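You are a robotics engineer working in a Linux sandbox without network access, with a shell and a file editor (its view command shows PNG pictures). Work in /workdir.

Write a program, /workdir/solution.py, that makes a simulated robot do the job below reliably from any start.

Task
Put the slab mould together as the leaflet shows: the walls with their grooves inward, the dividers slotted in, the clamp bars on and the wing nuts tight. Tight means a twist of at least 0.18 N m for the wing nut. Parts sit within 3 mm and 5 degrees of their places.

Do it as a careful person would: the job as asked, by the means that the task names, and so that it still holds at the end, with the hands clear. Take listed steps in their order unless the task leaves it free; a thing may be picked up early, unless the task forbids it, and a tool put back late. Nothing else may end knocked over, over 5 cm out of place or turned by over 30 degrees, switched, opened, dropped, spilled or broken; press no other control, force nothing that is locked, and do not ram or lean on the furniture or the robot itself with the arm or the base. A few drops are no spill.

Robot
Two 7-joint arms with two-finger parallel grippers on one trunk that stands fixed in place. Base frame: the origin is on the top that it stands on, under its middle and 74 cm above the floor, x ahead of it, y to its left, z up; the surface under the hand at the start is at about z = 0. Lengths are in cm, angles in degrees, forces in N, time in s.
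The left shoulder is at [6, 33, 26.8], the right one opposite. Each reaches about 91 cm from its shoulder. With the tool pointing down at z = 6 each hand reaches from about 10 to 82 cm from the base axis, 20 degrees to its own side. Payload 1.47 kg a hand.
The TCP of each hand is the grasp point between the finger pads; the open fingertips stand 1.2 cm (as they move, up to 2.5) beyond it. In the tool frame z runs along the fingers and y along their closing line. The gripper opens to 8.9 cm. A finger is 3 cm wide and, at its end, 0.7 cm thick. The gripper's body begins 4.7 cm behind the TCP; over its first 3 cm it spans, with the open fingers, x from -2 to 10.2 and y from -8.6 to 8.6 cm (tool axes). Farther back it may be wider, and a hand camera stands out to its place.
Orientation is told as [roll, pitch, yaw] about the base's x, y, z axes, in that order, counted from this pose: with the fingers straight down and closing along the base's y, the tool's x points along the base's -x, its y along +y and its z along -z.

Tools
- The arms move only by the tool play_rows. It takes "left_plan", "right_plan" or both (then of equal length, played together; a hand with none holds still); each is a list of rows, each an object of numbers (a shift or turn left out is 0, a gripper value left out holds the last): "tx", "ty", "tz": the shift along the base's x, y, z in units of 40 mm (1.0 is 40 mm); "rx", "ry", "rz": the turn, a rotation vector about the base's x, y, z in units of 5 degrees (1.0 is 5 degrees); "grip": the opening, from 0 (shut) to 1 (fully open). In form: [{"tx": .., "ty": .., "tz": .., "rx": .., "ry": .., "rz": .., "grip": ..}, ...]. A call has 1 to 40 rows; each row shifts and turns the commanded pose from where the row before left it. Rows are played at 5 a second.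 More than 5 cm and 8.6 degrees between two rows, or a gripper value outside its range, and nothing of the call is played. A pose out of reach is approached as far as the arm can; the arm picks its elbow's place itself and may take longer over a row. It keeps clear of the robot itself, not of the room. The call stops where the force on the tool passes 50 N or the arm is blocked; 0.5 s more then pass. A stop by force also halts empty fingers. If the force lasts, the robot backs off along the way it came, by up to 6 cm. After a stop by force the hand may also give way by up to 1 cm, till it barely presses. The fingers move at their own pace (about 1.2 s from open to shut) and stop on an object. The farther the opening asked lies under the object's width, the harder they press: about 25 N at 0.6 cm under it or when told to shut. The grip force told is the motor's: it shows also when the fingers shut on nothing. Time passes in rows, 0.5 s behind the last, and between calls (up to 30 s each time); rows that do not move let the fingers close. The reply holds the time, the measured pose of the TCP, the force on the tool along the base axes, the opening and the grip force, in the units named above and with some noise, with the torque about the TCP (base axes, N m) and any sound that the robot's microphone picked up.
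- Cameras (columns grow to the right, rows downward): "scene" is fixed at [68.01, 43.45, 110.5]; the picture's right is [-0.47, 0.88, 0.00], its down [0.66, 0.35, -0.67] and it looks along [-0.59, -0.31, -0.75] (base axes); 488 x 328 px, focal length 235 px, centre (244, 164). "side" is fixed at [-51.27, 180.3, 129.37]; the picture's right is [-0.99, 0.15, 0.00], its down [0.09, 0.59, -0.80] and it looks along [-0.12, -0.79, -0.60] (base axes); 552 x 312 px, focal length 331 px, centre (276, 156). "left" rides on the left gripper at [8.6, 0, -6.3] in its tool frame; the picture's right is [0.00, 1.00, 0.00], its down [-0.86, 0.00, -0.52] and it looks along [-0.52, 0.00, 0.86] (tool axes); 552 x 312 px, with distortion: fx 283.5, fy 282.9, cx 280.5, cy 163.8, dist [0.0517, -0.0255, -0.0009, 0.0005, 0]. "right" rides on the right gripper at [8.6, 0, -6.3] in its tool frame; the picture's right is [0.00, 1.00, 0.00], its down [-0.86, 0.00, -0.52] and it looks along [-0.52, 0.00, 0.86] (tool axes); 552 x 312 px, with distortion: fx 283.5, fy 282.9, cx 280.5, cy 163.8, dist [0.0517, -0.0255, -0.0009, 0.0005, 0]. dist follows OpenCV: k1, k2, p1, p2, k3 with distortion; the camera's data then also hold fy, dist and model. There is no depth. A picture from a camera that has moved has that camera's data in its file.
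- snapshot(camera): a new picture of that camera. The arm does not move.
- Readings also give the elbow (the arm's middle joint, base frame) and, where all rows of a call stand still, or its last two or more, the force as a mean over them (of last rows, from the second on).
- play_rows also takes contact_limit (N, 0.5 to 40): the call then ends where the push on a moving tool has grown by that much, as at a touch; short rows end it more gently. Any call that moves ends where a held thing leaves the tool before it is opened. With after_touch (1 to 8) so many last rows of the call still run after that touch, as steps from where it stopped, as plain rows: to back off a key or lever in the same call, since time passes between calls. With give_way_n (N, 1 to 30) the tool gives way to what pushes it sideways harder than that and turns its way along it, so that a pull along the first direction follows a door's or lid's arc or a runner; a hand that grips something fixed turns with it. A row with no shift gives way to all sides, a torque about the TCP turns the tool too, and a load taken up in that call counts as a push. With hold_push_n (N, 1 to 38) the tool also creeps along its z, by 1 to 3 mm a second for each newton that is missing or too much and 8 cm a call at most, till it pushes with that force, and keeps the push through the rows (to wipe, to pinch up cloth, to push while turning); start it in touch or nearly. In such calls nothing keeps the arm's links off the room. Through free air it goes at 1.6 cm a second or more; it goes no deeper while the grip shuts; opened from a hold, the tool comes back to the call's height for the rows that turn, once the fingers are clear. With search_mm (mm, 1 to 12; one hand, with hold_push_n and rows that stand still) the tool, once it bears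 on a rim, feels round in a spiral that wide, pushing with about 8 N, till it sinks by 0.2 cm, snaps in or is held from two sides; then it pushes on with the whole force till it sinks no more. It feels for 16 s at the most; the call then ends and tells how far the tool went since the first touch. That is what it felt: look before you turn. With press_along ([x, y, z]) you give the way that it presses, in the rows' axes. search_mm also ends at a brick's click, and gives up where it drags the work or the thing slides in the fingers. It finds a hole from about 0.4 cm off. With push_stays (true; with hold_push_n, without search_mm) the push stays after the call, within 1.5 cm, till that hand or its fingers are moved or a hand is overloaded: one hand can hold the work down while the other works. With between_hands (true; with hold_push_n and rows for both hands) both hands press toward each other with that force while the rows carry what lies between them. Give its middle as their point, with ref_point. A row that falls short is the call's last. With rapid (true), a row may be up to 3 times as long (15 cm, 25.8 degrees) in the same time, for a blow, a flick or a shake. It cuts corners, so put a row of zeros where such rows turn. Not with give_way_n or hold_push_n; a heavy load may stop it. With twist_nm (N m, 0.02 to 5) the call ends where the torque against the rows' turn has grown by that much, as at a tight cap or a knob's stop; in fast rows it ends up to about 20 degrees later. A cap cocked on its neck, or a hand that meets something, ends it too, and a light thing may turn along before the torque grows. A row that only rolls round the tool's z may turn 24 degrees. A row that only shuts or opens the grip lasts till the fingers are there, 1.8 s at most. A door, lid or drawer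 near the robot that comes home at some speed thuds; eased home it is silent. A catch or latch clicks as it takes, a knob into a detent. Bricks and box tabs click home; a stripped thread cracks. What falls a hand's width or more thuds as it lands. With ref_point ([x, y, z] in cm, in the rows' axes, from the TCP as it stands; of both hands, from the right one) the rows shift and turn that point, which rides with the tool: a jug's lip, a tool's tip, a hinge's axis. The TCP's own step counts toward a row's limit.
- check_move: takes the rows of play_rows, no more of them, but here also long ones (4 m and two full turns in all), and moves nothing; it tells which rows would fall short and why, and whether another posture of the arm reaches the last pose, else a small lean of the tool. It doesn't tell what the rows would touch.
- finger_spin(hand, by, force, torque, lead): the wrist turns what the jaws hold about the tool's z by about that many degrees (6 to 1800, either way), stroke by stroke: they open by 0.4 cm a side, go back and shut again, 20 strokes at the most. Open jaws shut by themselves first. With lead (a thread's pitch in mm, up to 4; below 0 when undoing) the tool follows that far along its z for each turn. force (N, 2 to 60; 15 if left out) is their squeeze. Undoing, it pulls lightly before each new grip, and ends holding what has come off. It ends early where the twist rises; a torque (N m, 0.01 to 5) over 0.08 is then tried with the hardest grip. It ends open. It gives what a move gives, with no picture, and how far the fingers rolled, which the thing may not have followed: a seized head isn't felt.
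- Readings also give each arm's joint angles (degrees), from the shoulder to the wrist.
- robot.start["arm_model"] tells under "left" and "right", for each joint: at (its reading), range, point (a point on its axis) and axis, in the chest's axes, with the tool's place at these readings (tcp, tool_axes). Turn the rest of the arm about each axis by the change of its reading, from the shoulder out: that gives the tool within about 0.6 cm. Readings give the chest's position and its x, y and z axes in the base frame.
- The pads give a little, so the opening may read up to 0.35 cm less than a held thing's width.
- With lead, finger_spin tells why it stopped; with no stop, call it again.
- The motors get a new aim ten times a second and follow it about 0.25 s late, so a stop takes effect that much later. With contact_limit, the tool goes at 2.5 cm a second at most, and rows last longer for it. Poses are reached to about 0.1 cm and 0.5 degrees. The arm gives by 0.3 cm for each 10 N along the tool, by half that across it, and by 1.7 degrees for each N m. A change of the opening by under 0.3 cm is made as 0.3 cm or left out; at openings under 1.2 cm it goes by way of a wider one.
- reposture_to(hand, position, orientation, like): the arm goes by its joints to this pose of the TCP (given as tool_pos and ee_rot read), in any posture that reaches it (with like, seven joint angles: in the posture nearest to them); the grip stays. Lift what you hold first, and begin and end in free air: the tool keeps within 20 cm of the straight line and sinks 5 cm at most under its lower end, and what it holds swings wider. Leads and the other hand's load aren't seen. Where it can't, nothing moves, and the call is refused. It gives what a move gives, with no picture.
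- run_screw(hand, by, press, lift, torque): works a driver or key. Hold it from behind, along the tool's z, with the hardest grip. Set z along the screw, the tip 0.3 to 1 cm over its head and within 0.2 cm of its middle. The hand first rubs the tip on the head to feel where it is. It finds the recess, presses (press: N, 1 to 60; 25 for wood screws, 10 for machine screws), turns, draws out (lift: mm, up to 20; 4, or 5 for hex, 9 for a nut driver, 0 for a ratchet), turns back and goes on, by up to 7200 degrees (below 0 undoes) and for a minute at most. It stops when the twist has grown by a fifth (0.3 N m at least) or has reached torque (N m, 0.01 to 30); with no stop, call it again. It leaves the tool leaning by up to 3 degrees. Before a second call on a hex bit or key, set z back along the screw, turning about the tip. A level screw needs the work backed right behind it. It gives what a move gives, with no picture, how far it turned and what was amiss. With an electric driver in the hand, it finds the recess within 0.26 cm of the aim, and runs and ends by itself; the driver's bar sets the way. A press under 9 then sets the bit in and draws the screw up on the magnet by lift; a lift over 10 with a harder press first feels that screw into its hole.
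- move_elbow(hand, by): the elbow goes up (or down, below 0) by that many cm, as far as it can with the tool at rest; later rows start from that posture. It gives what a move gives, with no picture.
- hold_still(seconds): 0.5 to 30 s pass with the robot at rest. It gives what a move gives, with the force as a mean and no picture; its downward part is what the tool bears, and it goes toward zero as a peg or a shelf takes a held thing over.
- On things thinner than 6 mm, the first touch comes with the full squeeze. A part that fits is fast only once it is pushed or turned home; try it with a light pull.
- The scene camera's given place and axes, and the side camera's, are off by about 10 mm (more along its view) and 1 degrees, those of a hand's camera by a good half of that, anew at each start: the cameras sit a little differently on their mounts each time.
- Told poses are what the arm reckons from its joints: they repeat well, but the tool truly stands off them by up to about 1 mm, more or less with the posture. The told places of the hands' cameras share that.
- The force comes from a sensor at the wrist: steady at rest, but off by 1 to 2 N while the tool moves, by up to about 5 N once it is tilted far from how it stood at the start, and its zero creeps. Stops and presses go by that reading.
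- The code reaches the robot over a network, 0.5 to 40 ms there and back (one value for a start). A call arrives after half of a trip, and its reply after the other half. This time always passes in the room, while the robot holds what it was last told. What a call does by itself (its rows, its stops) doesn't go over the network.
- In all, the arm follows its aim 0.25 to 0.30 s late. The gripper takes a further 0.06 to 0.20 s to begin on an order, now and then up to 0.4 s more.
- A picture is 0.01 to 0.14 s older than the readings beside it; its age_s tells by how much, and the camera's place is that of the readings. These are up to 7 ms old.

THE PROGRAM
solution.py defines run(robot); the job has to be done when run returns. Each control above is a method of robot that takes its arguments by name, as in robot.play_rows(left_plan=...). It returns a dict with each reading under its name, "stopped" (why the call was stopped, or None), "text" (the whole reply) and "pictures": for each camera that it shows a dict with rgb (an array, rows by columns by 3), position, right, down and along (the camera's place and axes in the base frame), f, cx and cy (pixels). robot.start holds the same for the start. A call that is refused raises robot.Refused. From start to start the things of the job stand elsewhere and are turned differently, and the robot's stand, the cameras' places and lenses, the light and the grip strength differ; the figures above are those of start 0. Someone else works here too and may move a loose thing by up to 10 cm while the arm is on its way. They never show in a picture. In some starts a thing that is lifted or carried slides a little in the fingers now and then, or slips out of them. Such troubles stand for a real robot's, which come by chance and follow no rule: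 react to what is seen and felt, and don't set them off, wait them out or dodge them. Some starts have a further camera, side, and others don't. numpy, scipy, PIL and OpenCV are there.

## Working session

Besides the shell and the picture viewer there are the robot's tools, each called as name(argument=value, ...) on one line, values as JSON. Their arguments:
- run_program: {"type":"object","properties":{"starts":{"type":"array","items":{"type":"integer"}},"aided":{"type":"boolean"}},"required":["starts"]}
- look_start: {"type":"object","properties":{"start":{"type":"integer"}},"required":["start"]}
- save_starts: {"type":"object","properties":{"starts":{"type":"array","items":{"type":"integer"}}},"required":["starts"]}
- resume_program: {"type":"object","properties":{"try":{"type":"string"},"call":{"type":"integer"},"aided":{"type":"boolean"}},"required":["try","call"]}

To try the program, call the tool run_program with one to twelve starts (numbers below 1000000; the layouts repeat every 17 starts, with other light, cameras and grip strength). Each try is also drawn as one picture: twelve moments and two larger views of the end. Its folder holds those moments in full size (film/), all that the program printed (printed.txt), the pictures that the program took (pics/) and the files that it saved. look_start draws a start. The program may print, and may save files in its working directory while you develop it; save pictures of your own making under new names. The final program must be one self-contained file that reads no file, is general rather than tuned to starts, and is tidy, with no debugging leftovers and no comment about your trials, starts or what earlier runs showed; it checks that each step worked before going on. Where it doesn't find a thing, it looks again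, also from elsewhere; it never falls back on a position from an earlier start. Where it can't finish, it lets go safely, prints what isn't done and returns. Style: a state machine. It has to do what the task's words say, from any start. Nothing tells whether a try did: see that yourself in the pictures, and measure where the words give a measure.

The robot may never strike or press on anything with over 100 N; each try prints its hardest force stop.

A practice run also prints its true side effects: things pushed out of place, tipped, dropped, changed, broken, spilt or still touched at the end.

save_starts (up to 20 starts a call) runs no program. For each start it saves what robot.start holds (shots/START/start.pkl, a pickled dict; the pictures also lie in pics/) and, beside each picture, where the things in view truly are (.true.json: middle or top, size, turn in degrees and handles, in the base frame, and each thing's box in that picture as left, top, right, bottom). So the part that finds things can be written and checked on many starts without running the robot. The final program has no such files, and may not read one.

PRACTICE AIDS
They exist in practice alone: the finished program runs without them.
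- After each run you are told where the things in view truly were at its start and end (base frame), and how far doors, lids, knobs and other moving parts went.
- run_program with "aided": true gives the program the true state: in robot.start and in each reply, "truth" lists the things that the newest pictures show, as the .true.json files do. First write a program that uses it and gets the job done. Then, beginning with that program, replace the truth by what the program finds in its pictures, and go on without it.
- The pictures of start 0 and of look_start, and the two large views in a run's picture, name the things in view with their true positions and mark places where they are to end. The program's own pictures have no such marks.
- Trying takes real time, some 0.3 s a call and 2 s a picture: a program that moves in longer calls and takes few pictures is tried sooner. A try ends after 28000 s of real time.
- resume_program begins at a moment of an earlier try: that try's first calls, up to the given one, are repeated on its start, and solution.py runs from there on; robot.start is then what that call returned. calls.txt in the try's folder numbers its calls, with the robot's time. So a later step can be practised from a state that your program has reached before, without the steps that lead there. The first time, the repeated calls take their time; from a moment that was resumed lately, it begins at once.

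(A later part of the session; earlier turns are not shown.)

```bash
cd /workdir && cat src/e_camera.py src/f_find.py
```

```text
# ---------------------------------------------------------------- pictures

class Eye:
    """What has been learnt about a hand's camera: how it sits on its mount, and its colour cast."""

    def __init__(self):
        self.error = np.zeros(6)
        self.balance = np.ones(3, np.float32)

    @property
    def correction(self):
        return Pose(self.error[:3], spin(self.error[3:]))


class View:
    """One picture of a hand's camera, with the robot's parts that stood in its way."""

    def __init__(self, picture, eye, robot_boxes):
        self.rgb = np.asarray(picture["rgb"], np.uint8)
        self.eye, self.robot_boxes = eye, robot_boxes
        axes = np.c_[picture["right"], picture["down"], picture["along"]]
        self.told = Pose(picture["position"], Rotation.from_matrix(axes).as_matrix())
        self.focal = np.array([picture["f"], picture.get("fy", picture["f"])], float)
        self.centre = np.array([picture["cx"], picture["cy"]], float) - 0.5
        self.lens = np.array(picture.get("dist", np.zeros(5)), float)
        self.size = np.array(self.rgb.shape[1::-1])

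    @property
    def pose(self):
        return self.told @ self.eye.correction

    def colours(self, blur=0.7):
        return cv2.GaussianBlur(self.rgb * self.eye.balance, (0, 0), blur)

    def project(self, points):
        """Pixels of points; those behind the camera or far off its axis land outside the picture."""
        local = self.pose.local(points)
        x, y = np.moveaxis(local[..., :2] / np.maximum(local[..., 2:], 1e-3), -1, 0)
        k1, k2, p1, p2, k3 = self.lens
        r2 = np.minimum(x * x + y * y, 2.0)
        gain = 1 + r2 * (k1 + r2 * (k2 + r2 * k3))
        bent = np.stack([x * gain + 2 * p1 * x * y + p2 * (r2 + 2 * x * x),
                         y * gain + 2 * p2 * x * y + p1 * (r2 + 2 * y * y)], -1)
        return np.where((r2 < 2.0)[..., None], bent * self.focal + self.centre, -1000.0)

    def within(self, pixels, border=2.0):
        return ((pixels > border) & (pixels < self.size - 1 - border)).all(-1)

    def free_mask(self, others=Boxes()):
        """1 where neither the robot nor one of the other boxes is in the picture."""
        mask = np.pad(np.ones(self.size[::-1] - 4, np.float32), 2)
        for corners in self.pose.local((self.robot_boxes + others).corners()):
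            front, back = corners[corners[:, 2] > 0.5], corners[corners[:, 2] <= 0.5]
            if len(front):
                cuts = [a + (b - a) * (a[2] - 0.5) / (a[2] - b[2]) for a in front for b in back]
                points = np.vstack([front] + cuts)
                pixels = points[:, :2] / points[:, 2:] * self.focal * 1.015 + self.centre
                cv2.fillConvexPoly(mask, cv2.convexHull(pixels.round().astype(np.int32)), 0.0)
        return mask


def sample(image, pixels, how=cv2.INTER_LINEAR):
    """Values of an image at pixels given as a table (rows, columns, 2)."""
    return cv2.remap(image, pixels.astype(np.float32), None, how)


# ---------------------------------------------------------------- fitting edges

GLARE = 0.17  # pixels by which a bright face seems larger than it is


class Match:
    """The edges in a view that lie nearest to a thing's outline.

    A narrow flank blurs with its edge, so such edges are left out, or count for little in a choosy match.
    Toward a wide flank, a face shows by being brighter.
    """

    def __init__(self, view, colours, thing, blockers, reach, choosy=False):
        camera = view.pose
        outline = thing.outline(camera.p)
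        edges = outline.seen_from(thing.pose.local(camera.p))
        points = thing.pose(edges)
        at = view.project(points)
        along = view.project(thing.pose(edges + 0.05 * outline.along)) - at
        scale = np.linalg.norm(along, axis=1) / 0.05 + 1e-9
        along /= 0.05 * scale[:, None]
        normal = along[:, ::-1] * [-1, 1]
        outward = view.project(thing.pose(edges + 0.05 * outline.outward)) - at
        normal *= np.sign((normal * outward).sum(1))[:, None]
        foot = view.project(thing.pose(edges - outline.depth[:, None] * outline.normal))
        flank = ((foot - at) * normal).sum(1)
        usable = view.within(at, reach + 3) & ((flank < 0.3) | (flank > 4) | (scale > 15))
        usable &= (outline.inset * scale > 2) | (outline.inset > 0.08) & (scale > 12) & (outline.inset * scale > 1.2)
        keep = np.flatnonzero(usable)
        blockers = blockers + view.robot_boxes + thing.boxes.grown(-0.03)
        keep = keep[~blockers.hide(thing.pose(outline.points[keep]), camera.p)]
        self.index, self.points = keep, points[keep]
        self.crosswise = np.abs(outline.along[keep, 0]) < 0.7
        self.worth = np.where(choosy & (flank[keep] > 0.3) & (flank[keep] < 6), 0.03, 1.0)
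        tint = outline.tint[keep] + 0.3 * (flank[keep, None] > 4)
        self.offset, self.strength = self._search(colours, at[keep], normal[keep], along[keep], tint, reach)
        local, normal = camera.local(self.points), normal[keep]
        pull = np.c_[normal, -(normal * local[:, :2]).sum(1) / local[:, 2]] * view.focal[0] / local[:, 2:]
        self.pull = pull @ camera.R.T

    @staticmethod
    def _search(colours, at, normal, along, tint, reach):
        """Offset in pixels and strength of the best step across each point."""
        if not len(at):
            return np.zeros(0), np.zeros(0)
        offsets = np.arange(-round(2 * reach) - 2, round(2 * reach) + 3) / 2
        line = at[:, None] + offsets[:, None] * normal[:, None]
        profile = sum(sample(colours, line + side * along[:, None], cv2.INTER_CUBIC) for side in (-1, 0, 1)) / 3
        step = profile[:, :-2] - profile[:, 2:]
        size = np.linalg.norm(step, axis=2) * ((step * tint[:, None]).sum(2) > 0)
        before, peak, after = size[:, :-2], size[:, 1:-1], size[:, 2:]
        offsets = offsets[2:-2]
        merit = peak * ((peak >= before) & (peak > after) & (before > 0) & (after > 0))
        best = np.arange(len(at)), np.argmax(merit * np.exp(-(offsets / reach) ** 2), 1)
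        bend = np.minimum(before[best] - 2 * peak[best] + after[best], -1e-6)
        between = np.clip(0.25 * (before[best] - after[best]) / bend, -0.5, 0.5)
        return offsets[best[1]] + between - GLARE, merit[best]

    @property
    def hits(self):
        return (np.abs(self.offset) < 0.8) & (self.strength > 3)

    def rates(self, centre, axes):
        """How the outline's pixels move with a shift (cm) and a turn (degrees) in these axes."""
        return np.c_[self.pull @ axes, np.radians(np.cross(self.points - centre, self.pull)) @ axes]


class Group:
    """Things that a fit moves as one, and how far they may be off: 3 shifts and 3 turns in given axes."""

    def __init__(self, things, doubt, frame=None):
        self.things, self.doubt = list(things), np.maximum(np.array(doubt, float), 1e-4)
        self.frame = frame or self.things[0].pose
        self.total = np.zeros(6)
        self.seen, self.hits = np.zeros((2, 2))
        self.spread = self.doubt

    def move(self, step):
        motion = self.frame @ Pose(step[:3], spin(step[3:])) @ self.frame.inv()
        for thing in self.things:
            thing.pose = motion @ thing.pose
        self.total += step

    @property
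    def quality(self):
        """Share of the outline in sight that was found in its place."""
        return self.hits.sum() / max(self.seen.sum(), 20)

    @property
    def ends_quality(self):
        """The same for the edges that run across, which alone tell the place lengthwise."""
        return (self.hits[1] + 1) / (self.seen[1] + 2)

    @property
    def found(self):
        return self.quality > 0.5 and self.ends_quality > 0.3


RESTING = (1.0, 1.0, 0.0, 0.0, 0.0, 4.0)
MOUNT_DOUBT = np.array([0.6, 0.6, 1.2, 0.7, 0.7, 0.7])
COARSE, FINE = (7, 5, 3, 2, 1.5), (3, 2, 1.5)


def fit(views, groups, scenery=(), eyes=(), reaches=COARSE, choosy=False):
    """Moves the groups, and corrects the eyes, till the outlines lie on the edges in the views."""
    pictures = [view.colours() for view in views]
    moving = [thing for group in groups for thing in group.things]
    everything = moving + [thing for thing in scenery if thing not in moving]
    doubt = np.concatenate([group.doubt for group in groups] + [MOUNT_DOUBT] * len(eyes))
    for reach in reaches:
        tables, offsets, weights = [], [], []
        for place, group in enumerate(groups):
            group.seen, group.hits = np.zeros((2, 2))
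            for thing in (thing for thing in group.things if thing.kind.outlines):
                blockers = joined(other.boxes for other in everything if other is not thing).grown(0.15)
                for view, colours in zip(views, pictures):
                    match = Match(view, colours, thing, blockers, reach, choosy)
                    table = np.zeros((len(match.points), len(doubt)))
                    table[:, 6 * place:6 * place + 6] = match.rates(group.frame.p, group.frame.R)
                    if view.eye in eyes:
                        first = 6 * (len(groups) + eyes.index(view.eye))
                        table[:, first:first + 6] = -match.rates(view.pose.p, view.pose.R)
                    tables.append(table)
                    offsets.append(match.offset)
                    weights.append(match.worth * np.clip((match.strength - 2) / 8, 0, 1) / 0.5 ** 2)
                    group.seen += np.bincount(match.crosswise, match.worth, 2)
                    group.hits += np.bincount(match.crosswise, match.worth * match.hits, 2)
        table, offset, weight = np.vstack(tables), np.concatenate(offsets), np.concatenate(weights)
        total = np.concatenate([group.total for group in groups] + [eye.error for eye in eyes])
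        step = np.zeros(len(doubt))
        for scale in np.geomspace(reach, reach / 5, 5):
            trust = weight / (1 + ((offset - table @ step) / scale) ** 2)
            normal = table.T @ (table * trust[:, None]) + np.diag(doubt ** -2)
            step = np.linalg.solve(normal, table.T @ (trust * offset) - total / doubt ** 2)
        spread = np.sqrt(np.diag(np.linalg.inv(normal))).reshape(-1, 6)
        for group, own, own_spread in zip(groups, step.reshape(-1, 6), spread):
            group.move(own)
            group.spread = own_spread
        for eye, own in zip(eyes, step.reshape(-1, 6)[len(groups):]):
            eye.error = eye.error + own


# ---------------------------------------------------------------- finding things

def warmth(colours):
    return (colours[..., 0] - colours[..., 2]) / (colours[..., 0] + colours[..., 2] + 10)


def not_brown(colours):
    return -np.clip(warmth(colours), 0, 0.4)


def paleness(colours):
    high, low = colours.max(-1), colours.min(-1)
    return np.clip(low / (high + 5), 0.55, 0.85) + 0.1 * np.log(low + 20)


def tinted(tint):
    return lambda colours: np.log(np.maximum(colours @ tint.astype(np.float32), 0) + 25)


class TopView:
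    """A feature of the pictures, gathered on a level plane."""

    def __init__(self, views, feature, frame, halves, step, hiding=Boxes()):
        self.frame, self.step = frame, step
        self.counts = np.round(np.array(halves) / step).astype(int)
        xs, ys = (np.arange(-count, count + 1) * step for count in self.counts)
        points = frame(np.stack(np.meshgrid(xs, ys, [0.0]), -1)[:, :, 0])
        total, self.weight = np.zeros((2, len(ys), len(xs)), np.float32)
        for view in views:
            pixels = view.project(points)
            rays = view.pose.p - points
            trust = sample(view.free_mask(hiding), pixels) * (30 * rays[..., 2] / (rays * rays).sum(-1)) ** 2
            total += trust * sample(feature(view.colours()), pixels)
            self.weight += trust
        known = self.weight > 0.01
        self.values = total / np.maximum(self.weight, 1e-6)
        self.values[~known] = np.median(self.values[known]) if known.any() else 0

    def place(self, column, line):
        return self.frame(np.r_[(np.array([column, line]) - self.counts) * self.step, 0])

    def search(self, pairs, angles, count, apart=2.0):
        """Best places for a pattern of patches (x, y, length, width): in each pair the first outshines the second."""
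        side = int(np.hypot(*self.counts)) + 1
        border = int(max(max(abs(x), abs(y)) for pair in pairs for x, y, _, _ in pair) / self.step) + 1
        inner, found = 2 * side + 1, []
        for angle in angles:
            turn = spin(angle * Z)[:2, :2]
            warp = np.c_[turn, self.counts - turn @ np.full(2, side + border)]
            turned = cv2.warpAffine(self.values, warp, (inner + 2 * border,) * 2, borderMode=cv2.BORDER_REPLICATE,
                                    flags=cv2.INTER_LINEAR | cv2.WARP_INVERSE_MAP)
            means = {size: cv2.blur(turned, tuple(2 * int(extent / self.step / 2) + 1 for extent in size))
                     for size in {patch[2:] for pair in pairs for patch in pair}}

            def mean(patch):
                left, top = (border + round(at / self.step) for at in patch[:2])
                return means[patch[2:]][top:top + inner, left:left + inner]

            steps = [mean(bright) - mean(dark) for bright, dark in pairs]
            score = 0.75 * functools.reduce(cv2.min, steps) + 0.25 / len(steps) * sum(steps)
            for _ in range(count):
                _, best, _, at = cv2.minMaxLoc(score)
                cv2.circle(score, at, round(apart / self.step), -9.0, -1)
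                centre = self.place(*warp @ np.r_[np.add(at, border), 1])
                found.append((best, Pose(centre, self.frame.R @ spin(angle * Z))))
        best_apart = []
        for score, pose in sorted(found, key=lambda each: -each[0]):
            if all(np.linalg.norm(pose.p - other.p) > apart for _, other in best_apart):
                best_apart.append((score, pose))
                if len(best_apart) == count:
                    break
        return best_apart


def strip_pattern(length, width):
    """A strip that outshines its sides, third by third, and what lies beyond its ends."""
    third, core, flank = length / 3, 0.7 * width, 0.5
    pairs = [((x * third, 0, third, core), (x * third, side * (width / 2 + 0.45), third, flank))
             for x in (-1, 0, 1) for side in (-1, 1)]
    return pairs + [((end * (length / 2 - 0.7), 0, 0.8, core), (end * (length / 2 + 0.7), 0, 0.8, core))
                    for end in (-1, 1)]


def find_base(views):
    """The base, roughly and up to a quarter turn: a pale square within a brown frame."""
    pairs = [((7 * x, 7 * y) + size, (10.3 * x, 10.3 * y) + size)
             for x, y, size in ((1, 0, (2, 13)), (-1, 0, (2, 13)), (0, 1, (13, 2)), (0, -1, (13, 2)))]
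    plan = TopView(views, not_brown, flat(30, 0, FLOOR_TOP), (70, 100), 0.4)
    score, pose = plan.search(pairs, np.arange(0, 90, 3), 1)[0]
    return pose.at_height(0) if score > 0.12 else None


def find_leaflet(views, base):
    """The middle of the leaflet's foot, with y pointing away from the reader; it stands just behind the base."""
    pairs = [((x, 1.2, 13, 1.2), (x, -0.9, 13, 0.8)) for x in (-13.5, 0, 13.5)]
    pairs += [((end * 19, 1.5, 2.4, 2), (end * 23.5, 0.5, 2.4, 2)) for end in (-1, 1)]
    plan = TopView(views, paleness, base, (40, 40), 0.4)
    return next((pose for score, pose in plan.search(pairs, np.arange(0, 360, 1.5), 12, apart=5.0)
                 if score > 0.05 and np.all(np.abs(pose.local(base.p)[:2] + (0, 20)) < (22, 10))), None)


def leaflet_boxes(foot, left=-22.5, right=22.5):
    """A leaning leaflet with its stand."""
    sheet = Boxes.spanning((left, right, 0, 8, 0, 30)).placed(Pose(R=spin(-26.8 * X)))
    return (sheet + Boxes.spanning((left, right, 12, 20, 0, 27))).placed(foot)


def wall_boxes(foot):
    """The room's wall behind the leaflet, and its window sill."""
    return Boxes.spanning((-200, 200, 17.5, 40, 0, 150), (-200, 200, 8.5, 20, 29, 37)).placed(foot)


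def white_balance(views, base, eye):
    """Learns a camera's colour cast from the mould's white floor."""
    grid = np.linspace(-6, 6, 9)
    points = base(np.stack(np.meshgrid(grid, grid, [FLOOR_TOP]), -1).reshape(-1, 3))
    seen = [np.zeros((0, 3))]
    for view in views:
        if view.eye is eye:
            pixels = view.project(points)[None]
            seen.append(sample(view.rgb, pixels)[sample(view.free_mask(), pixels) > 0.99])
    seen = np.vstack(seen)
    seen = seen[(seen.max(1) < 250) & (seen.min(1) > 60)]
    if len(seen) > 20:
        eye.balance = np.median(seen.mean(1, keepdims=True) / seen, 0).astype(np.float32)


def notch_evidence(views, thing, scenery):
    """How clearly the grooves or slots show that a part would have on its upper side."""
    gaps = thing.outline().gaps
    if not len(gaps):
        return 0.13
    feature = tinted(thing.outline().tint[0])
    blockers = joined(other.boxes for other in scenery if other is not thing)
    points = thing.pose(np.r_[gaps, gaps + 1.2 * X, gaps - 1.2 * X])
    total = weight = 0.0
    for view in views:
        pixels = view.project(points)
        usable = view.within(pixels) & ~(blockers + view.robot_boxes).hide(points, view.pose.p)
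        usable = usable.reshape(3, -1).all(0)
        if usable.any():
            values = sample(feature(view.colours(0.3)), pixels[None]).reshape(3, -1)
            trust = np.linalg.norm(thing.pose.p - view.pose.p) ** -4
            total += trust * (values[1:].mean(0) - values[0])[usable].sum()
            weight += trust * usable.sum()
    return total / weight if weight else 0.0


def right_way_round(views, thing, kinds, axes, scenery):
    """Of the parts that have a thing's shape, half turned or not, the one whose notches show best."""
    poses = [thing.pose] + [thing.pose @ Pose().turned(180 * axis, thing.kind.middle) for axis in axes]
    options = [Thing(kind, pose) for kind in kinds for pose in poses]
    log('    notches', [round(notch_evidence(views, option, scenery), 2) for option in options])
    return max(options, key=lambda option: notch_evidence(views, option, scenery))


LOOSE = (1.0, 1.0, 0.3, 0.3, 1.0, 4.0)


def find_standing(views, kinds, frame, halves, scenery, count):
    """Parts of like shape that stand upright on a level frame."""
    kind, found = kinds[0], []
    plan = TopView(views, tinted(kind.outlines[0].tint[0]), frame.raised(kind.height), halves, 0.15)
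    for score, pose in plan.search(strip_pattern(kind.length, kind.width), np.arange(0, 180, 1.5), count):
        thing = Thing(kind, pose.raised(-kind.height))
        group = Group([thing], LOOSE)
        fit(views, [group], scenery, reaches=FINE)
        log('  standing', kind.name, '%.2f %.2f' % (score, group.quality), thing.pose.p, round(thing.pose.yaw, 1))
        apart = joined(other.boxes for other in scenery).distance(thing.boxes) > -0.1
        if score > 0.15 and group.found and apart:
            found.append(right_way_round(views, thing, kinds, [Z], scenery))
    return found


class Holder:
    """The holder of a row of parts: a plate with pegs, which begins by the rim's width before the first part."""

    def __init__(self, parts, bench, width, rim):
        first = min(parts, key=lambda part: abs(bench.local(part.pose.p)[0]))
        frame = flat(*first.pose.p, heading(first.pose.R[:, 0] * np.sign(first.pose.R[:, 0] @ bench.R[:, 1])))
        away = -np.sign(frame.local(bench.p)[1])
        near, far = -rim * away, (width - rim) * away
        self.boxes = Boxes.spanning((-17, 11, near, far, -HOLDER_TOP, -0.1)).placed(frame)
        for part in parts:
            half = part.kind.width / 2 + 0.65
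            self.boxes += Boxes.spanning(*[(x - 0.75, x + 0.75, -half, half, 0, 1.1) for x in (-5.5, 5.5)]).placed(part.pose)
        self.free_spots = list(frame([(x, y, 0) for x in (-11.5, 0) for y in np.linspace(near, far, 5)[1:-1]]))
        self.beyond = Boxes.spanning((-22, 16, far + 3.5 * away, far + 60 * away, -HOLDER_TOP, 5.4)).placed(frame)
```

```bash
cd /workdir && sed -n 484,492p runs/033_start84/calls.txt | cut -c1-300; for f in runs/03[23]_*/calls.txt; do grep -H -n -i "leant\|hardest press\|touched\|rammed\|struck" $f | cut -c1-250 | head -4; done; cat runs/033_start84/calls.txt | grep -v "^ *[0-9]" | sed 's/[0-9.-]\+/#/g' | cut -c1-120 | sort | uniq -c | sort -rn | head
```

```text
484 929.0 s play_rows
485 930.2 s play_rows
486 933.8 s play_rows
487 935.3 s play_rows
488 936.7 s play_rows
489 938.1 s play_rows
490 939.2 s play_rows
491 942.6 s play_rows
492 944.2 s play_rows
```

```bash
cd /workdir && cat runs/03[23]_*/calls.txt | grep -v "^ *[0-9]" | tr '|' '\n' | sed 's/-\?[0-9][0-9.]*/#/g; s/^ *//' | cut -c1-140 | sort | uniq -c | sort -rn | head -50; sed -n 1,6p runs/033_start84/calls.txt | cut -c1-250
```

```text
1 1.6 s play_rows
2 2.7 s reposture_to
3 3.7 s play_rows
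4 3.7 s snapshot
5 6.5 s play_rows
6 6.5 s snapshot
```

```bash
cd /workdir && sed -n 480,495p runs/033_start84/out.txt | cut -c1-420; grep -l "leant\|hardest press" runs/03[23]_*/out.txt; for f in runs/03[23]_*/out.txt; do grep -H -o "hardest press[^|]*" $f | tail -1; done; cat runs/033_start84/printed.txt | tail -5; ls runs/033_start84
```

```text
== carry call 713 real 1659 clock 1422.1 shot 90
== set_level call 713 real 1659 clock 1422.1 shot 90
  mould q 0.79 n 507 [-0.011  0.021  0.062  0.06  -0.198  0.071] [0.004 0.006 0.008 0.051 0.035 0.026]
   singles [('long ', np.float64(0.1), 39, [-0.027, -0.035, -0.068]), ('long ', np.float64(1.0), 103, [-0.008, 0.001, -0.018]), ('short', np.float64(0.0), 0, [0.0, 0.0, 0.0]), ('short', np.float64(0.99), 141, [0.006, 0.004, -0.047])]
  rest False [0.  8.9 7. ] -0.991 (array([ 1. , -0.6,  1. ]), array([ 0.03, -0.15,  0.08]))
   TROUBLE the two-slot divider did not meet the mould as it should
== give_up call 719 real 1675 clock 1433.5 shot 91
   TROUBLE the right hand met something on its way
     from [  3.5  16.9 -22.2 128.   30.3 168.7  16.8] goal [ 25.28  -30.581   7.045] [-22.864  91.821   0.    103.797  31.292 150.827 -38.909]
     at right [ 25.68 -30.5   40.79] [-179.1  -17.2  -85.7] [ -3.3  20.3 -24.1 156.6  53.9 172.2  -6. ] F [4.6 2.5 5.5] T [-0.92  0.75  0.8 ] w 2.28 22.4
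      the right forearm leant on something, up to 39 N | hardest press of base, trunk or arm so far: 34 N | stops so far: 1, the hardest at 50 N | stopped in row 14 (right hand): the force on the tool passed its limit at 50 N (the readings are from after the stop); the commanded pose is now the measured one
== finish call 726 real 1708 clock 1456.9 shot 91
   way right winding 2.0 34
   reposture right [-21.4  24.3 -19.1 142.7  31.5 149.5 -18.8]
   TROUBLE reposture_to was refused: it found no way there; nothing moved
   reposture right [-36.4 -21.7 -34.4 131.7   0.8  98.9   8.7]
runs/033_start84/out.txt
runs/033_start84/out.txt:hardest press of base, trunk or arm so far: 34 N 
Setback: the two-slot divider did not meet the mould as it should.
Setback: the two-slot divider did not meet the mould as it should.
Setback: the two-slot divider did not meet the mould as it should.
Setback: the two-slot divider did not meet the mould as it should.
Not done: two-slot divider, one-slot divider, one-slot divider, clamp bar, clamp bar, wing nut, wing nut, wing nut, wing nut, tightening the wing nuts.
calls.txt
film
film.png
out.txt
pics
printed.txt
shots.pkl
solution.py
states.pkl
```

```bash
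cd /workdir && wc -l src/* && cat build.sh && cat res.sh && cat lg.sh && ls runs | tail -5
```

```text
   124 src/a_head.py
    85 src/b_boxes.py
   314 src/c_arm.py
   182 src/d_parts.py
   208 src/e_camera.py
   190 src/f_find.py
   119 src/f_nuts.py
   130 src/f_strays.py
    99 src/fa_mould.py
   220 src/g_room.py
   297 src/ga_grips.py
   719 src/h_job.py
  2687 total
#!/bin/bash
# usage: build.sh [extra dev files]; without extras: the final program (log lines stripped)
cd /workdir
if [ $# -eq 0 ]; then cat src/*.py | grep -v '^\s*log(' > solution.py; else cat src/*.py "$@" > solution.py; fi
cat src/*.py > tmp/lib.py
#!/bin/bash
# usage: res.sh RUN CALL [exp]  -> solution.py that resumes there
cd /workdir; python - "$1" "$2" <<'P'
import pickle,sys
S=pickle.load(open(f'runs/{sys.argv[1]}/states.pkl','rb')); c=int(sys.argv[2])
open('tmp/resume.py','w').write(f'\nRESUME=({c},{S[c]!r})\n')
P
./build.sh devlog.py tmp/resume.py ${3:-exp5.py}
#!/bin/bash
# compact log: lg.sh RUN [from-call] [grep -v pattern]
sed -e 's/np.float64(\([^)]*\))/\1/g; s/array(\(\[[^]]*\]\))/\1/g; s/  */ /g; s/\[ /[/g; s/ ,/,/g; s/ \]/]/g' runs/$1/out.txt | awk -v c=${2:-0} '/^== /{on=($4>=c)} on' | grep -v -E "reposture|notches|singles|standing|^ ?$|^== carry${3:+|$3}" | cut -c1-${W:-200}
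033_start79
033_start80
033_start81
033_start83
033_start84
```

```bash
cd /workdir && cat src/a_head.py src/b_boxes.py src/c_arm.py
```

```text
"""Assembles the slab mould: long walls, short walls, dividers, clamp bars and wing nuts.

Lengths are in cm and angles in degrees. The job runs as a state machine (class Job).
"""
import contextlib
import functools
import itertools
import math

import cv2
import numpy as np
from scipy.spatial.transform import Rotation

HANDS = ("left", "right")
X, Y, Z = np.eye(3)
TOOL_DOWN = np.diag([-1.0, 1.0, -1.0])


class Trouble(Exception):
    """A step did not work; the state machine decides how to go on."""


class NoWay(Trouble):
    """A hand cannot get to a pose, or the robot would not carry out a call."""


class MouldMoved(Trouble):
    """The mould is not where it was thought to be."""


class Turned(Trouble):
    """A part has turned in the fingers, which still hold it."""


class Missing(Trouble):
    """A part is not where it was thought to be; it was last known near a point."""

    def __init__(self, text, kind, point):
        super().__init__(text)
        self.kind, self.point = kind, point


# ---------------------------------------------------------------- poses

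def spin(vector):
    """Rotation matrix of a rotation vector in degrees."""
    return cv2.Rodrigues(np.radians(np.asarray(vector, float)))[0]


def spin_of(matrix):
    """Rotation vector in degrees of a rotation matrix."""
    return Rotation.from_matrix(matrix).as_rotvec(degrees=True)


def wrap(angle, period=360.0):
    return (angle + period / 2) % period - period / 2


def heading(vector):
    return math.degrees(math.atan2(vector[1], vector[0]))


def direction(angle):
    return np.array([math.cos(math.radians(angle)), math.sin(math.radians(angle)), 0.0])


def unit(vector):
    return vector / np.linalg.norm(vector)


class Pose:
    """A rigid placement: position p and axes R (as columns)."""

    def __init__(self, p=(0, 0, 0), R=None):
        self.p = np.array(p, float)
        self.R = np.eye(3) if R is None else np.array(R, float)

    def __matmul__(self, other):
        return Pose(self.p + self.R @ other.p, self.R @ other.R)

    def __call__(self, points):
        return np.asarray(points, float) @ self.R.T + self.p

    def local(self, points):
        return (np.asarray(points, float) - self.p) @ self.R

    def inv(self):
        back = np.linalg.inv(self.R)
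        return Pose(-back @ self.p, back)

    def moved(self, shift):
        return Pose(self.p + shift, self.R)

    def raised(self, height):
        return self.moved(height * Z)

    def backed(self, distance):
        """This pose, drawn back along its own z."""
        return self.moved(-distance * self.R[:, 2])

    def at_height(self, height):
        return self.raised(height - self.p[2])

    def turned(self, vector, about=None):
        """This pose turned by a rotation vector (outer axes) about a point."""
        about = self.p if about is None else np.asarray(about, float)
        turn = spin(vector)
        return Pose(about + turn @ (self.p - about), turn @ self.R)

    def gap(self, other):
        """Shift and turn (outer axes) that lead from this pose to the other."""
        return other.p - self.p, spin_of(other.R @ self.R.T)

    @property
    def yaw(self):
        return heading(self.R[:, 0])


def flat(x, y, z=0.0, yaw=0.0):
    return Pose((x, y, z), spin(yaw * Z))


def tool_axes(yaw, pitch=0.0, roll=0.0):
    return spin(yaw * Z) @ spin(roll * X) @ spin(pitch * Y) @ TOOL_DOWN


# ---------------------------------------------------------------- boxes

class Boxes:
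    """A set of boxes in any orientation; they stand for all that can hide or hit something."""

    def __init__(self, centres=(), axes=(), halves=()):
        self.centres = np.reshape(centres, (-1, 3)).astype(float)
        self.axes = np.reshape(axes, (-1, 3, 3)).astype(float)
        self.halves = np.reshape(halves, (-1, 3)).astype(float)

    @staticmethod
    def spanning(*spans):
        """Upright boxes, each given as (x0, x1, y0, y1, z0, z1)."""
        ends = np.reshape(spans, (-1, 3, 2))
        return Boxes(ends.mean(2), [np.eye(3)] * len(ends), np.abs(ends[..., 1] - ends[..., 0]) / 2)

    @staticmethod
    def rod(start, end, radius, overhang=0.0):
        along = unit(end - start)
        across = unit(np.cross(along, X if abs(along[2]) > 0.9 else Z))
        return Boxes((start + end) / 2, np.c_[along, across, np.cross(along, across)],
                     (np.linalg.norm(end - start) / 2 + overhang, radius, radius))

    @staticmethod
    def column(x, y, radius, low, high):
        """A round column, as three boxes that make a hexagon."""
        return Boxes([(x, y, (low + high) / 2)] * 3, [spin(60 * turn * Z) for turn in range(3)],
                     [(radius, 0.58 * radius, (high - low) / 2)] * 3)

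    def __add__(self, other):
        return Boxes(np.r_[self.centres, other.centres], np.r_[self.axes, other.axes],
                     np.r_[self.halves, other.halves])

    def placed(self, pose):
        return Boxes(pose(self.centres), pose.R @ self.axes, self.halves)

    def grown(self, margin):
        return Boxes(self.centres, self.axes, self.halves + margin)

    def above(self, height):
        """The boxes that reach over a height."""
        tall = self.corners()[..., 2].max(1) > height
        return Boxes(self.centres[tall], self.axes[tall], self.halves[tall])

    def corners(self):
        signs = np.array([(x, y, z) for x in (-1, 1) for y in (-1, 1) for z in (-1, 1)])
        return self.centres[:, None] + (signs * self.halves[:, None]) @ self.axes.transpose(0, 2, 1)

    def distance(self, other):
        """Lower bound of the gap between two sets (separating axes); below 0 they overlap."""
        if not len(self.centres) or not len(other.centres):
            return math.inf
        between = other.centres[None] - self.centres[:, None]
        outside = np.maximum(np.abs(np.einsum("abi,bij->abj", between, other.axes)) - other.halves, 0)
        rough = np.linalg.norm(outside, axis=2)
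        a, b = np.nonzero(rough - np.linalg.norm(self.halves, axis=1)[:, None] <= rough.min())
        ours, theirs = self.axes[a].transpose(0, 2, 1), other.axes[b].transpose(0, 2, 1)
        crossed = np.cross(ours[:, :, None], theirs[:, None]).reshape(-1, 9, 3)
        lengths = np.linalg.norm(crossed, axis=2, keepdims=True)
        tests = np.concatenate([ours, theirs, np.where(lengths > 1e-3, crossed / np.maximum(lengths, 1e-3), Z)], 1)
        apart = np.abs(tests @ between[a, b, :, None])
        apart -= np.abs(tests @ self.axes[a]) @ self.halves[a, :, None]
        apart -= np.abs(tests @ other.axes[b]) @ other.halves[b, :, None]
        return float(apart.max(1).min())

    def hide(self, points, eye, slack=0.0):
        """Which points lie behind a box as seen from the eye, by more than the slack."""
        rays = points - eye
        last = 1 - slack / np.linalg.norm(rays, axis=1)
        hidden = np.zeros(len(points), bool)
        for centre, axes, half in zip(self.centres, self.axes, self.halves):
            start, way = (eye - centre) @ axes, rays @ axes + 1e-9
            low, high = (-half - start) / way, (half - start) / way
            enter, leave = np.minimum(low, high).max(1), np.maximum(low, high).min(1)
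            hidden |= (enter < leave) & (enter > 0) & (enter < last)
        return hidden


def joined(sets):
    return sum(sets, Boxes())


BENCH = Boxes.spanning((-200, 200, -200, 200, -10, -0.25))

# ---------------------------------------------------------------- arms

FULL_OPEN = 8.87
CAMERA_AT = np.array([8.6, 0.0, -6.3])
CAMERA_SLANT = 31.2
CAMERA_ALONG = spin(-CAMERA_SLANT * Y) @ Z
LOST, BUMPED = "left the tool", "force"
FOLDED = 179.0  # with the elbow bent further than this, the arm has to swing it out sideways


def finger_reach(opening):
    """How far the fingertips stand beyond the TCP at this opening."""
    return float(np.interp(opening, [0, 1.3, 2.7, 4.0, 5.0, 6.2, 7.5, 8.87],
                           [2.47, 2.53, 2.52, 2.44, 2.32, 2.09, 1.73, 1.24]))


def finger_boxes(opening):
    tip, pad, spans = finger_reach(opening), opening / 2, []
    for side in (1, -1):
        spans += [(-1.55, 1.55, side * pad, side * (pad + 0.7), tip - 5.0, tip),
                  (-1.0, 1.0, side * pad, side * (pad + 1.3), tip - 5.0, tip - 1.1),
                  (-1.7, 1.7, side * max(pad - 0.3, 0), side * (pad + 3.0), -4.7, tip - 4.3)]
    return Boxes.spanning(*spans)


def gripper_boxes(opening, body_margin=0.0):
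    """The fingers, the gripper's body, and the camera on its bracket, in the tool's frame."""
    knuckle = 6.0 + 0.29 * opening
    body = Boxes.spanning((-1.9, 1.9, 0.9 - knuckle, knuckle - 0.9, -5.6, -4.7), (-2.1, 2.1, -knuckle, knuckle, -9.0, -5.6),
                          (-3.0, 3.0, -5.6, 5.6, -10.0, -7.0), (-3.8, 3.8, -5.6, 5.6, -17.0, -10.0))
    camera = Boxes(CAMERA_AT - 1.9 * CAMERA_ALONG, spin(-CAMERA_SLANT * Y), (1.35, 1.35, 1.35))
    bracket = Boxes.rod(np.array([3.0, 0, -12.0]), CAMERA_AT - 3.0 * CAMERA_ALONG, 0.7)
    return finger_boxes(opening) + (body + camera + bracket).grown(body_margin)


class Chain:
    """Kinematics of one arm."""

    def __init__(self, model, chest):
        self.zero = np.array(model["at"], float)
        self.limits = np.array(model["range"], float)
        self.points = chest(model["point"])
        self.axes = np.array(model["axis"], float) @ chest.R.T
        self.axes /= np.linalg.norm(self.axes, axis=1)[:, None]
        axes = Rotation.from_matrix(np.array(model["tool_axes"], float).T).as_matrix()
        self.tool = chest @ Pose(model["tcp"], axes)
        self.shoulder = self.points[0]
        self.sense = np.sign(self.axes[0, 2])

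    def frames(self, joints):
        """The tool's pose, and a point and the axis of every joint."""
        R, p = np.eye(3), np.zeros(3)
        points, axes = [], []
        for point, axis, angle in zip(self.points, self.axes, joints - self.zero):
            points.append(R @ point + p)
            axes.append(R @ axis)
            R = R @ spin(axis * angle)
            p = points[-1] - R @ point
        return Pose(p, R) @ self.tool, np.array(points), np.array(axes)

    def links(self, joints):
        """Boxes around the upper arm, the forearm and the wrist."""
        tool, points, _ = self.frames(joints)
        return (Boxes.rod(points[1], points[2], 8.0, 5.0) + Boxes.rod(points[3], points[4], 7.5, 5.0)
                + Boxes.rod(points[4], points[6], 5.5, 4.5) + Boxes.rod(points[6], tool(-16 * Z), 4.2))

    def solve(self, pose, loosely=False):
        """Elbow-up joint angles for a tool pose, or None where it is out of reach."""
        azimuth = heading(pose.p - 25 * pose.R[:, 2] - self.shoulder)
        side = pose.R[:, 1]
        roll = (heading(side) - 90 - azimuth) % 360 if abs(side[2]) < 0.7 else \
            (heading(-pose.R[:, 0]) - azimuth) % 360
        joints = np.array([self.sense * azimuth, 0, 0, 115, 0, 65, self.sense * (180 - roll)])
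        free = [0, 1, 3, 4, 5, 6]
        for _ in range(40):
            tool, points, axes = self.frames(joints)
            shift, turn = tool.gap(pose)
            error = np.r_[shift, 20 * np.radians(turn)]
            if np.linalg.norm(error) < 0.02:
                joints[6] = wrap(joints[6])
                return joints if loosely or self.margin(joints) > 0 else None
            jacobian = np.c_[np.cross(axes, tool.p - points), 20 * axes].T[:, free]
            step = np.degrees(jacobian.T @ np.linalg.solve(jacobian @ jacobian.T + 0.3 * np.eye(6), error))
            joints[free] += step * min(1.0, 20 / np.abs(step).max())
        return None

    def arc(self, first, last):
        """The tool's poses on the way from one set of joint angles to another, without the ends."""
        distance = np.linalg.norm(self.frames(last)[0].p - self.frames(first)[0].p)
        count = math.ceil(max(np.abs(last - first).max() / 10, distance / 4, 1))
        return [self.frames(joints)[0] for joints in np.linspace(first, last, count + 1)[1:-1]]

    @staticmethod
    def folding(joints):
        """The bend of the elbow; a forearm that is rolled sideways comes nearer to the shoulder."""
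        return joints[3] + 7 * abs(math.sin(math.radians(joints[4])))

    def margin(self, joints):
        """Degrees left to the nearest joint limit, to a stretched elbow or wrist, or to a fully folded elbow."""
        above = np.delete(self.limits[:, 1] - joints, 3)
        return min((joints - self.limits[:, 0]).min(), above.min(), joints[3] - 27, joints[5] - 3,
                   19 + 3 * (FOLDED - self.folding(joints)))


def row(shift=(0, 0, 0), turn=(0, 0, 0), opening=None):
    values = dict(zip(("tx", "ty", "tz", "rx", "ry", "rz"),
                      [float(v) / 4 for v in shift] + [float(v) / 5 for v in turn]))
    if opening is not None:
        values["grip"] = float(np.clip(opening / FULL_OPEN, 0, 1))
    return values


def rows_between(start, end, step=3.0, turn_step=7.5):
    shift, turn = start.gap(end)
    count = max(1, math.ceil(max(np.linalg.norm(shift) / step, np.linalg.norm(turn) / turn_step)))
    return [row(shift / count, turn / count)] * count


def roll_rows(angle, step):
    """Rows that turn the tool about the vertical."""
    count = max(1, math.ceil(abs(angle) / step))
    return [row(turn=angle / count * Z)] * count


class Link:
    """The robot and its newest readings."""

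    def __init__(self, robot):
        self.robot = robot
        self.reading = dict(robot.start)

    def call(self, name, **arguments):
        try:
            reply = getattr(self.robot, name)(**arguments)
        except self.robot.Refused as refusal:
            raise NoWay(f"{name} was refused: {refusal}") from None
        self.reading.update(reply)
        return reply


class Arm:
    """Moves of one hand."""

    def __init__(self, link, hand):
        self.link, self.hand = link, hand
        start = link.robot.start
        chest = Pose(start["chest position"], Rotation.from_matrix(np.array(start["chest axes"]).T).as_matrix())
        self.chain = Chain(start["arm_model"][hand], chest)
        column = functools.partial(Boxes.column, *self.chain.shoulder[:2])
        self.stem = column(6.4, 0, 1.5) + column(5.0, 0, 33)
        self.pedestal = self.stem + column(7.5, 15, 33)
        self.held, self.held_width = None, 0.0
        self.balked = self.wary = False
        self.eye = Eye()

    def read(self, name):
        return np.array(self.link.reading[f"{self.hand}_{name}"], float)

    @property
    def pose(self):
        turn = Rotation.from_euler("xyz", self.read("ee_rot"), degrees=True).as_matrix()
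        return Pose(self.read("tool_pos"), turn @ TOOL_DOWN)

    @property
    def opening(self):
        return float(self.read("gripper_width"))

    @property
    def hand_boxes(self):
        """The gripper and what it holds, in the tool's frame."""
        return gripper_boxes(self.opening) + (self.held.boxes if self.held else Boxes())

    def boxes(self, margin=0.0):
        """The whole arm as it stands now, with a margin round its links."""
        links = self.chain.links(self.read("joint angles")).grown(margin)
        return self.pedestal + links + self.hand_boxes.placed(self.pose)

    def check_hold(self, stopped=None):
        if self.held and (self.opening < min(0.2, self.held_width / 2) or LOST in (stopped or "")):
            kind, self.held = self.held.kind, None
            raise Missing(f"the {kind.name} slipped out of the {self.hand} hand", kind, self.pose.p)
        if self.held and self.opening < 0.75 * self.held_width - 0.1:
            self.held_width = self.opening
            raise Turned(f"the {self.held.kind.name} has turned in the {self.hand} hand")

    def play(self, rows, **options):
        """Plays rows; returns why they were stopped, or None."""
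        for first in range(0, len(rows), 40):
            stopped = self.link.call("play_rows", **{f"{self.hand}_plan": rows[first:first + 40]}, **options)["stopped"]
            self.check_hold(stopped)
            if stopped:
                return stopped
        return None

    def line(self, goal, step=3.0):
        """A straight move through free air."""
        self.follow([goal], step)

    def follow(self, path, step=3.0):
        """Moves through a list of poses in free air; an arm that has once met something there goes by feel.

        It tries once more after a near miss, and where a thing that was only touched was taken for a lost one.
        """
        for _ in range(2):
            rows = [each for start, end in zip([self.pose] + path, path) for each in rows_between(start, end, step)]
            stopped = self.play(rows + [row()], **({"contact_limit": 15} if self.wary else {})) or ""
            shift, turn = map(np.linalg.norm, self.pose.gap(path[-1]))
            if not stopped and shift < 0.6 and turn < 2:
                return
            if BUMPED in stopped and LOST not in stopped:
                self.wary = True
                raise Trouble(f"the {self.hand} hand met something on its way")
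            if not stopped and shift < 2:
                path = path[-1:]
            elif LOST not in stopped:
                break
        raise NoWay(f"the {self.hand} hand did not arrive: {stopped or 'it fell short'}")

    def straighten(self):
        """Brings the elbow back over the arm where it has wandered off sideways without need."""
        plain = self.chain.solve(self.pose)
        if plain is not None and self.chain.folding(plain) < FOLDED:
            elbows = [self.chain.frames(joints)[1][2:4] for joints in (plain, self.read("joint angles"))]
            if np.linalg.norm(elbows[0] - elbows[1], axis=1).max() > 4:
                with contextlib.suppress(NoWay):
                    self.reposture(self.pose)

    def reposture(self, goal):
        """Goes to a pose by the joints, into the elbow-up posture."""
        joints = self.chain.solve(goal)
        if joints is None:
            raise NoWay(f"a pose is out of the {self.hand} hand's reach")
        angles = Rotation.from_matrix(goal.R @ TOOL_DOWN).as_euler("xyz", degrees=True)
        self.link.call("reposture_to", hand=self.hand, position=goal.p.tolist(),
                       orientation=angles.tolist(), like=joints.tolist())
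        self.check_hold()

    def set_opening(self, opening):
        self.held = None
        self.play([row(opening=opening), row()])
        return self.opening

    def shut(self):
        """Shuts the fingers; returns the width of what they hold."""
        self.play([row(opening=0), row()])
        return self.opening

    def release(self, opening, distance=7):
        """Opens the fingers and draws them back."""
        self.set_opening(opening)
        self.line(self.pose.backed(distance))

    def take(self, thing):
        """Notes a thing as held; the pads have centred it and turned it square to them."""
        pose = self.pose.inv() @ thing.pose
        side = max(np.r_[pose.R.T, -pose.R.T], key=lambda axis: axis[1])
        pose = pose.turned(np.degrees(np.cross(side, Y)), about=2 * Z)
        self.held = Thing(thing.kind, pose.moved(-pose(thing.kind.middle)[1] * Y))
        self.held_width = self.opening

    @property
    def load(self):
        """The held part where it is in the room."""
        return Thing(self.held.kind, self.pose @ self.held.pose)

    def holding(self, pose):
        """The tool's pose that brings the held part to a pose."""
        return pose @ self.held.pose.inv()

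    def wrench(self):
        """Force and torque on the tool at rest."""
        self.play([row()] * 3)
        return self.read("contact_force"), self.read("wrist_torque")

    def twist(self, count):
        """The torque about the vertical on the tool at rest, as the mean of some readings."""
        readings = []
        for _ in range(count):
            self.play([row()])
            readings.append(self.read("wrist_torque")[2])
        return np.mean(readings)

    def feel(self, shift, limit=3.0, step=0.15):
        """Moves until the tool touches something; tells whether it did."""
        shift = np.asarray(shift, float)
        count = max(1, math.ceil(np.linalg.norm(shift) / step))
        return self.play([row(shift / count)] * count, contact_limit=limit) is not None

    def settle(self, goal, reach=0.03, turn=0.09, tilt=0.13):
        """Brings the tool very near a pose.

        The arm comes to rest up to half a control step from its aim, and differently after each
        little excursion; so it makes excursions until the reading is good.
        """
        stages = ((lambda s, t: np.linalg.norm(t[:2]) < tilt, np.zeros(3), goal.R @ [0.9, 0.9, 0]),
                  (lambda s, t: abs(t[2]) < turn, np.zeros(3), 1.3 * Z),
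                  (lambda s, t: np.linalg.norm(s[:2]) < reach and abs(s[2]) < 0.08, 0.5 * Z, np.zeros(3)))
        for stage, (good, away, twist) in enumerate(stages):
            for attempt in range(14):
                shift, angles = self.pose.gap(goal)
                if good(shift, angles):
                    break
                gain = 1.0 if attempt == 0 else 0.45
                angles = angles * ([1, 1, 1], [0, 0, 1], [0, 0, 0])[stage]
                lift = away if stage else 0.3 * Z
                self.play([row(lift + gain * shift, twist + gain * angles), row(-lift, -twist), row()])


def looking_at(point, distance, yaw, slant):
    """The tool pose from which the hand camera looks at a point, so many degrees off the vertical."""
    R = tool_axes(yaw, CAMERA_SLANT - slant)
    return Pose(np.asarray(point, float) - R @ (CAMERA_AT + distance * CAMERA_ALONG), R)
```

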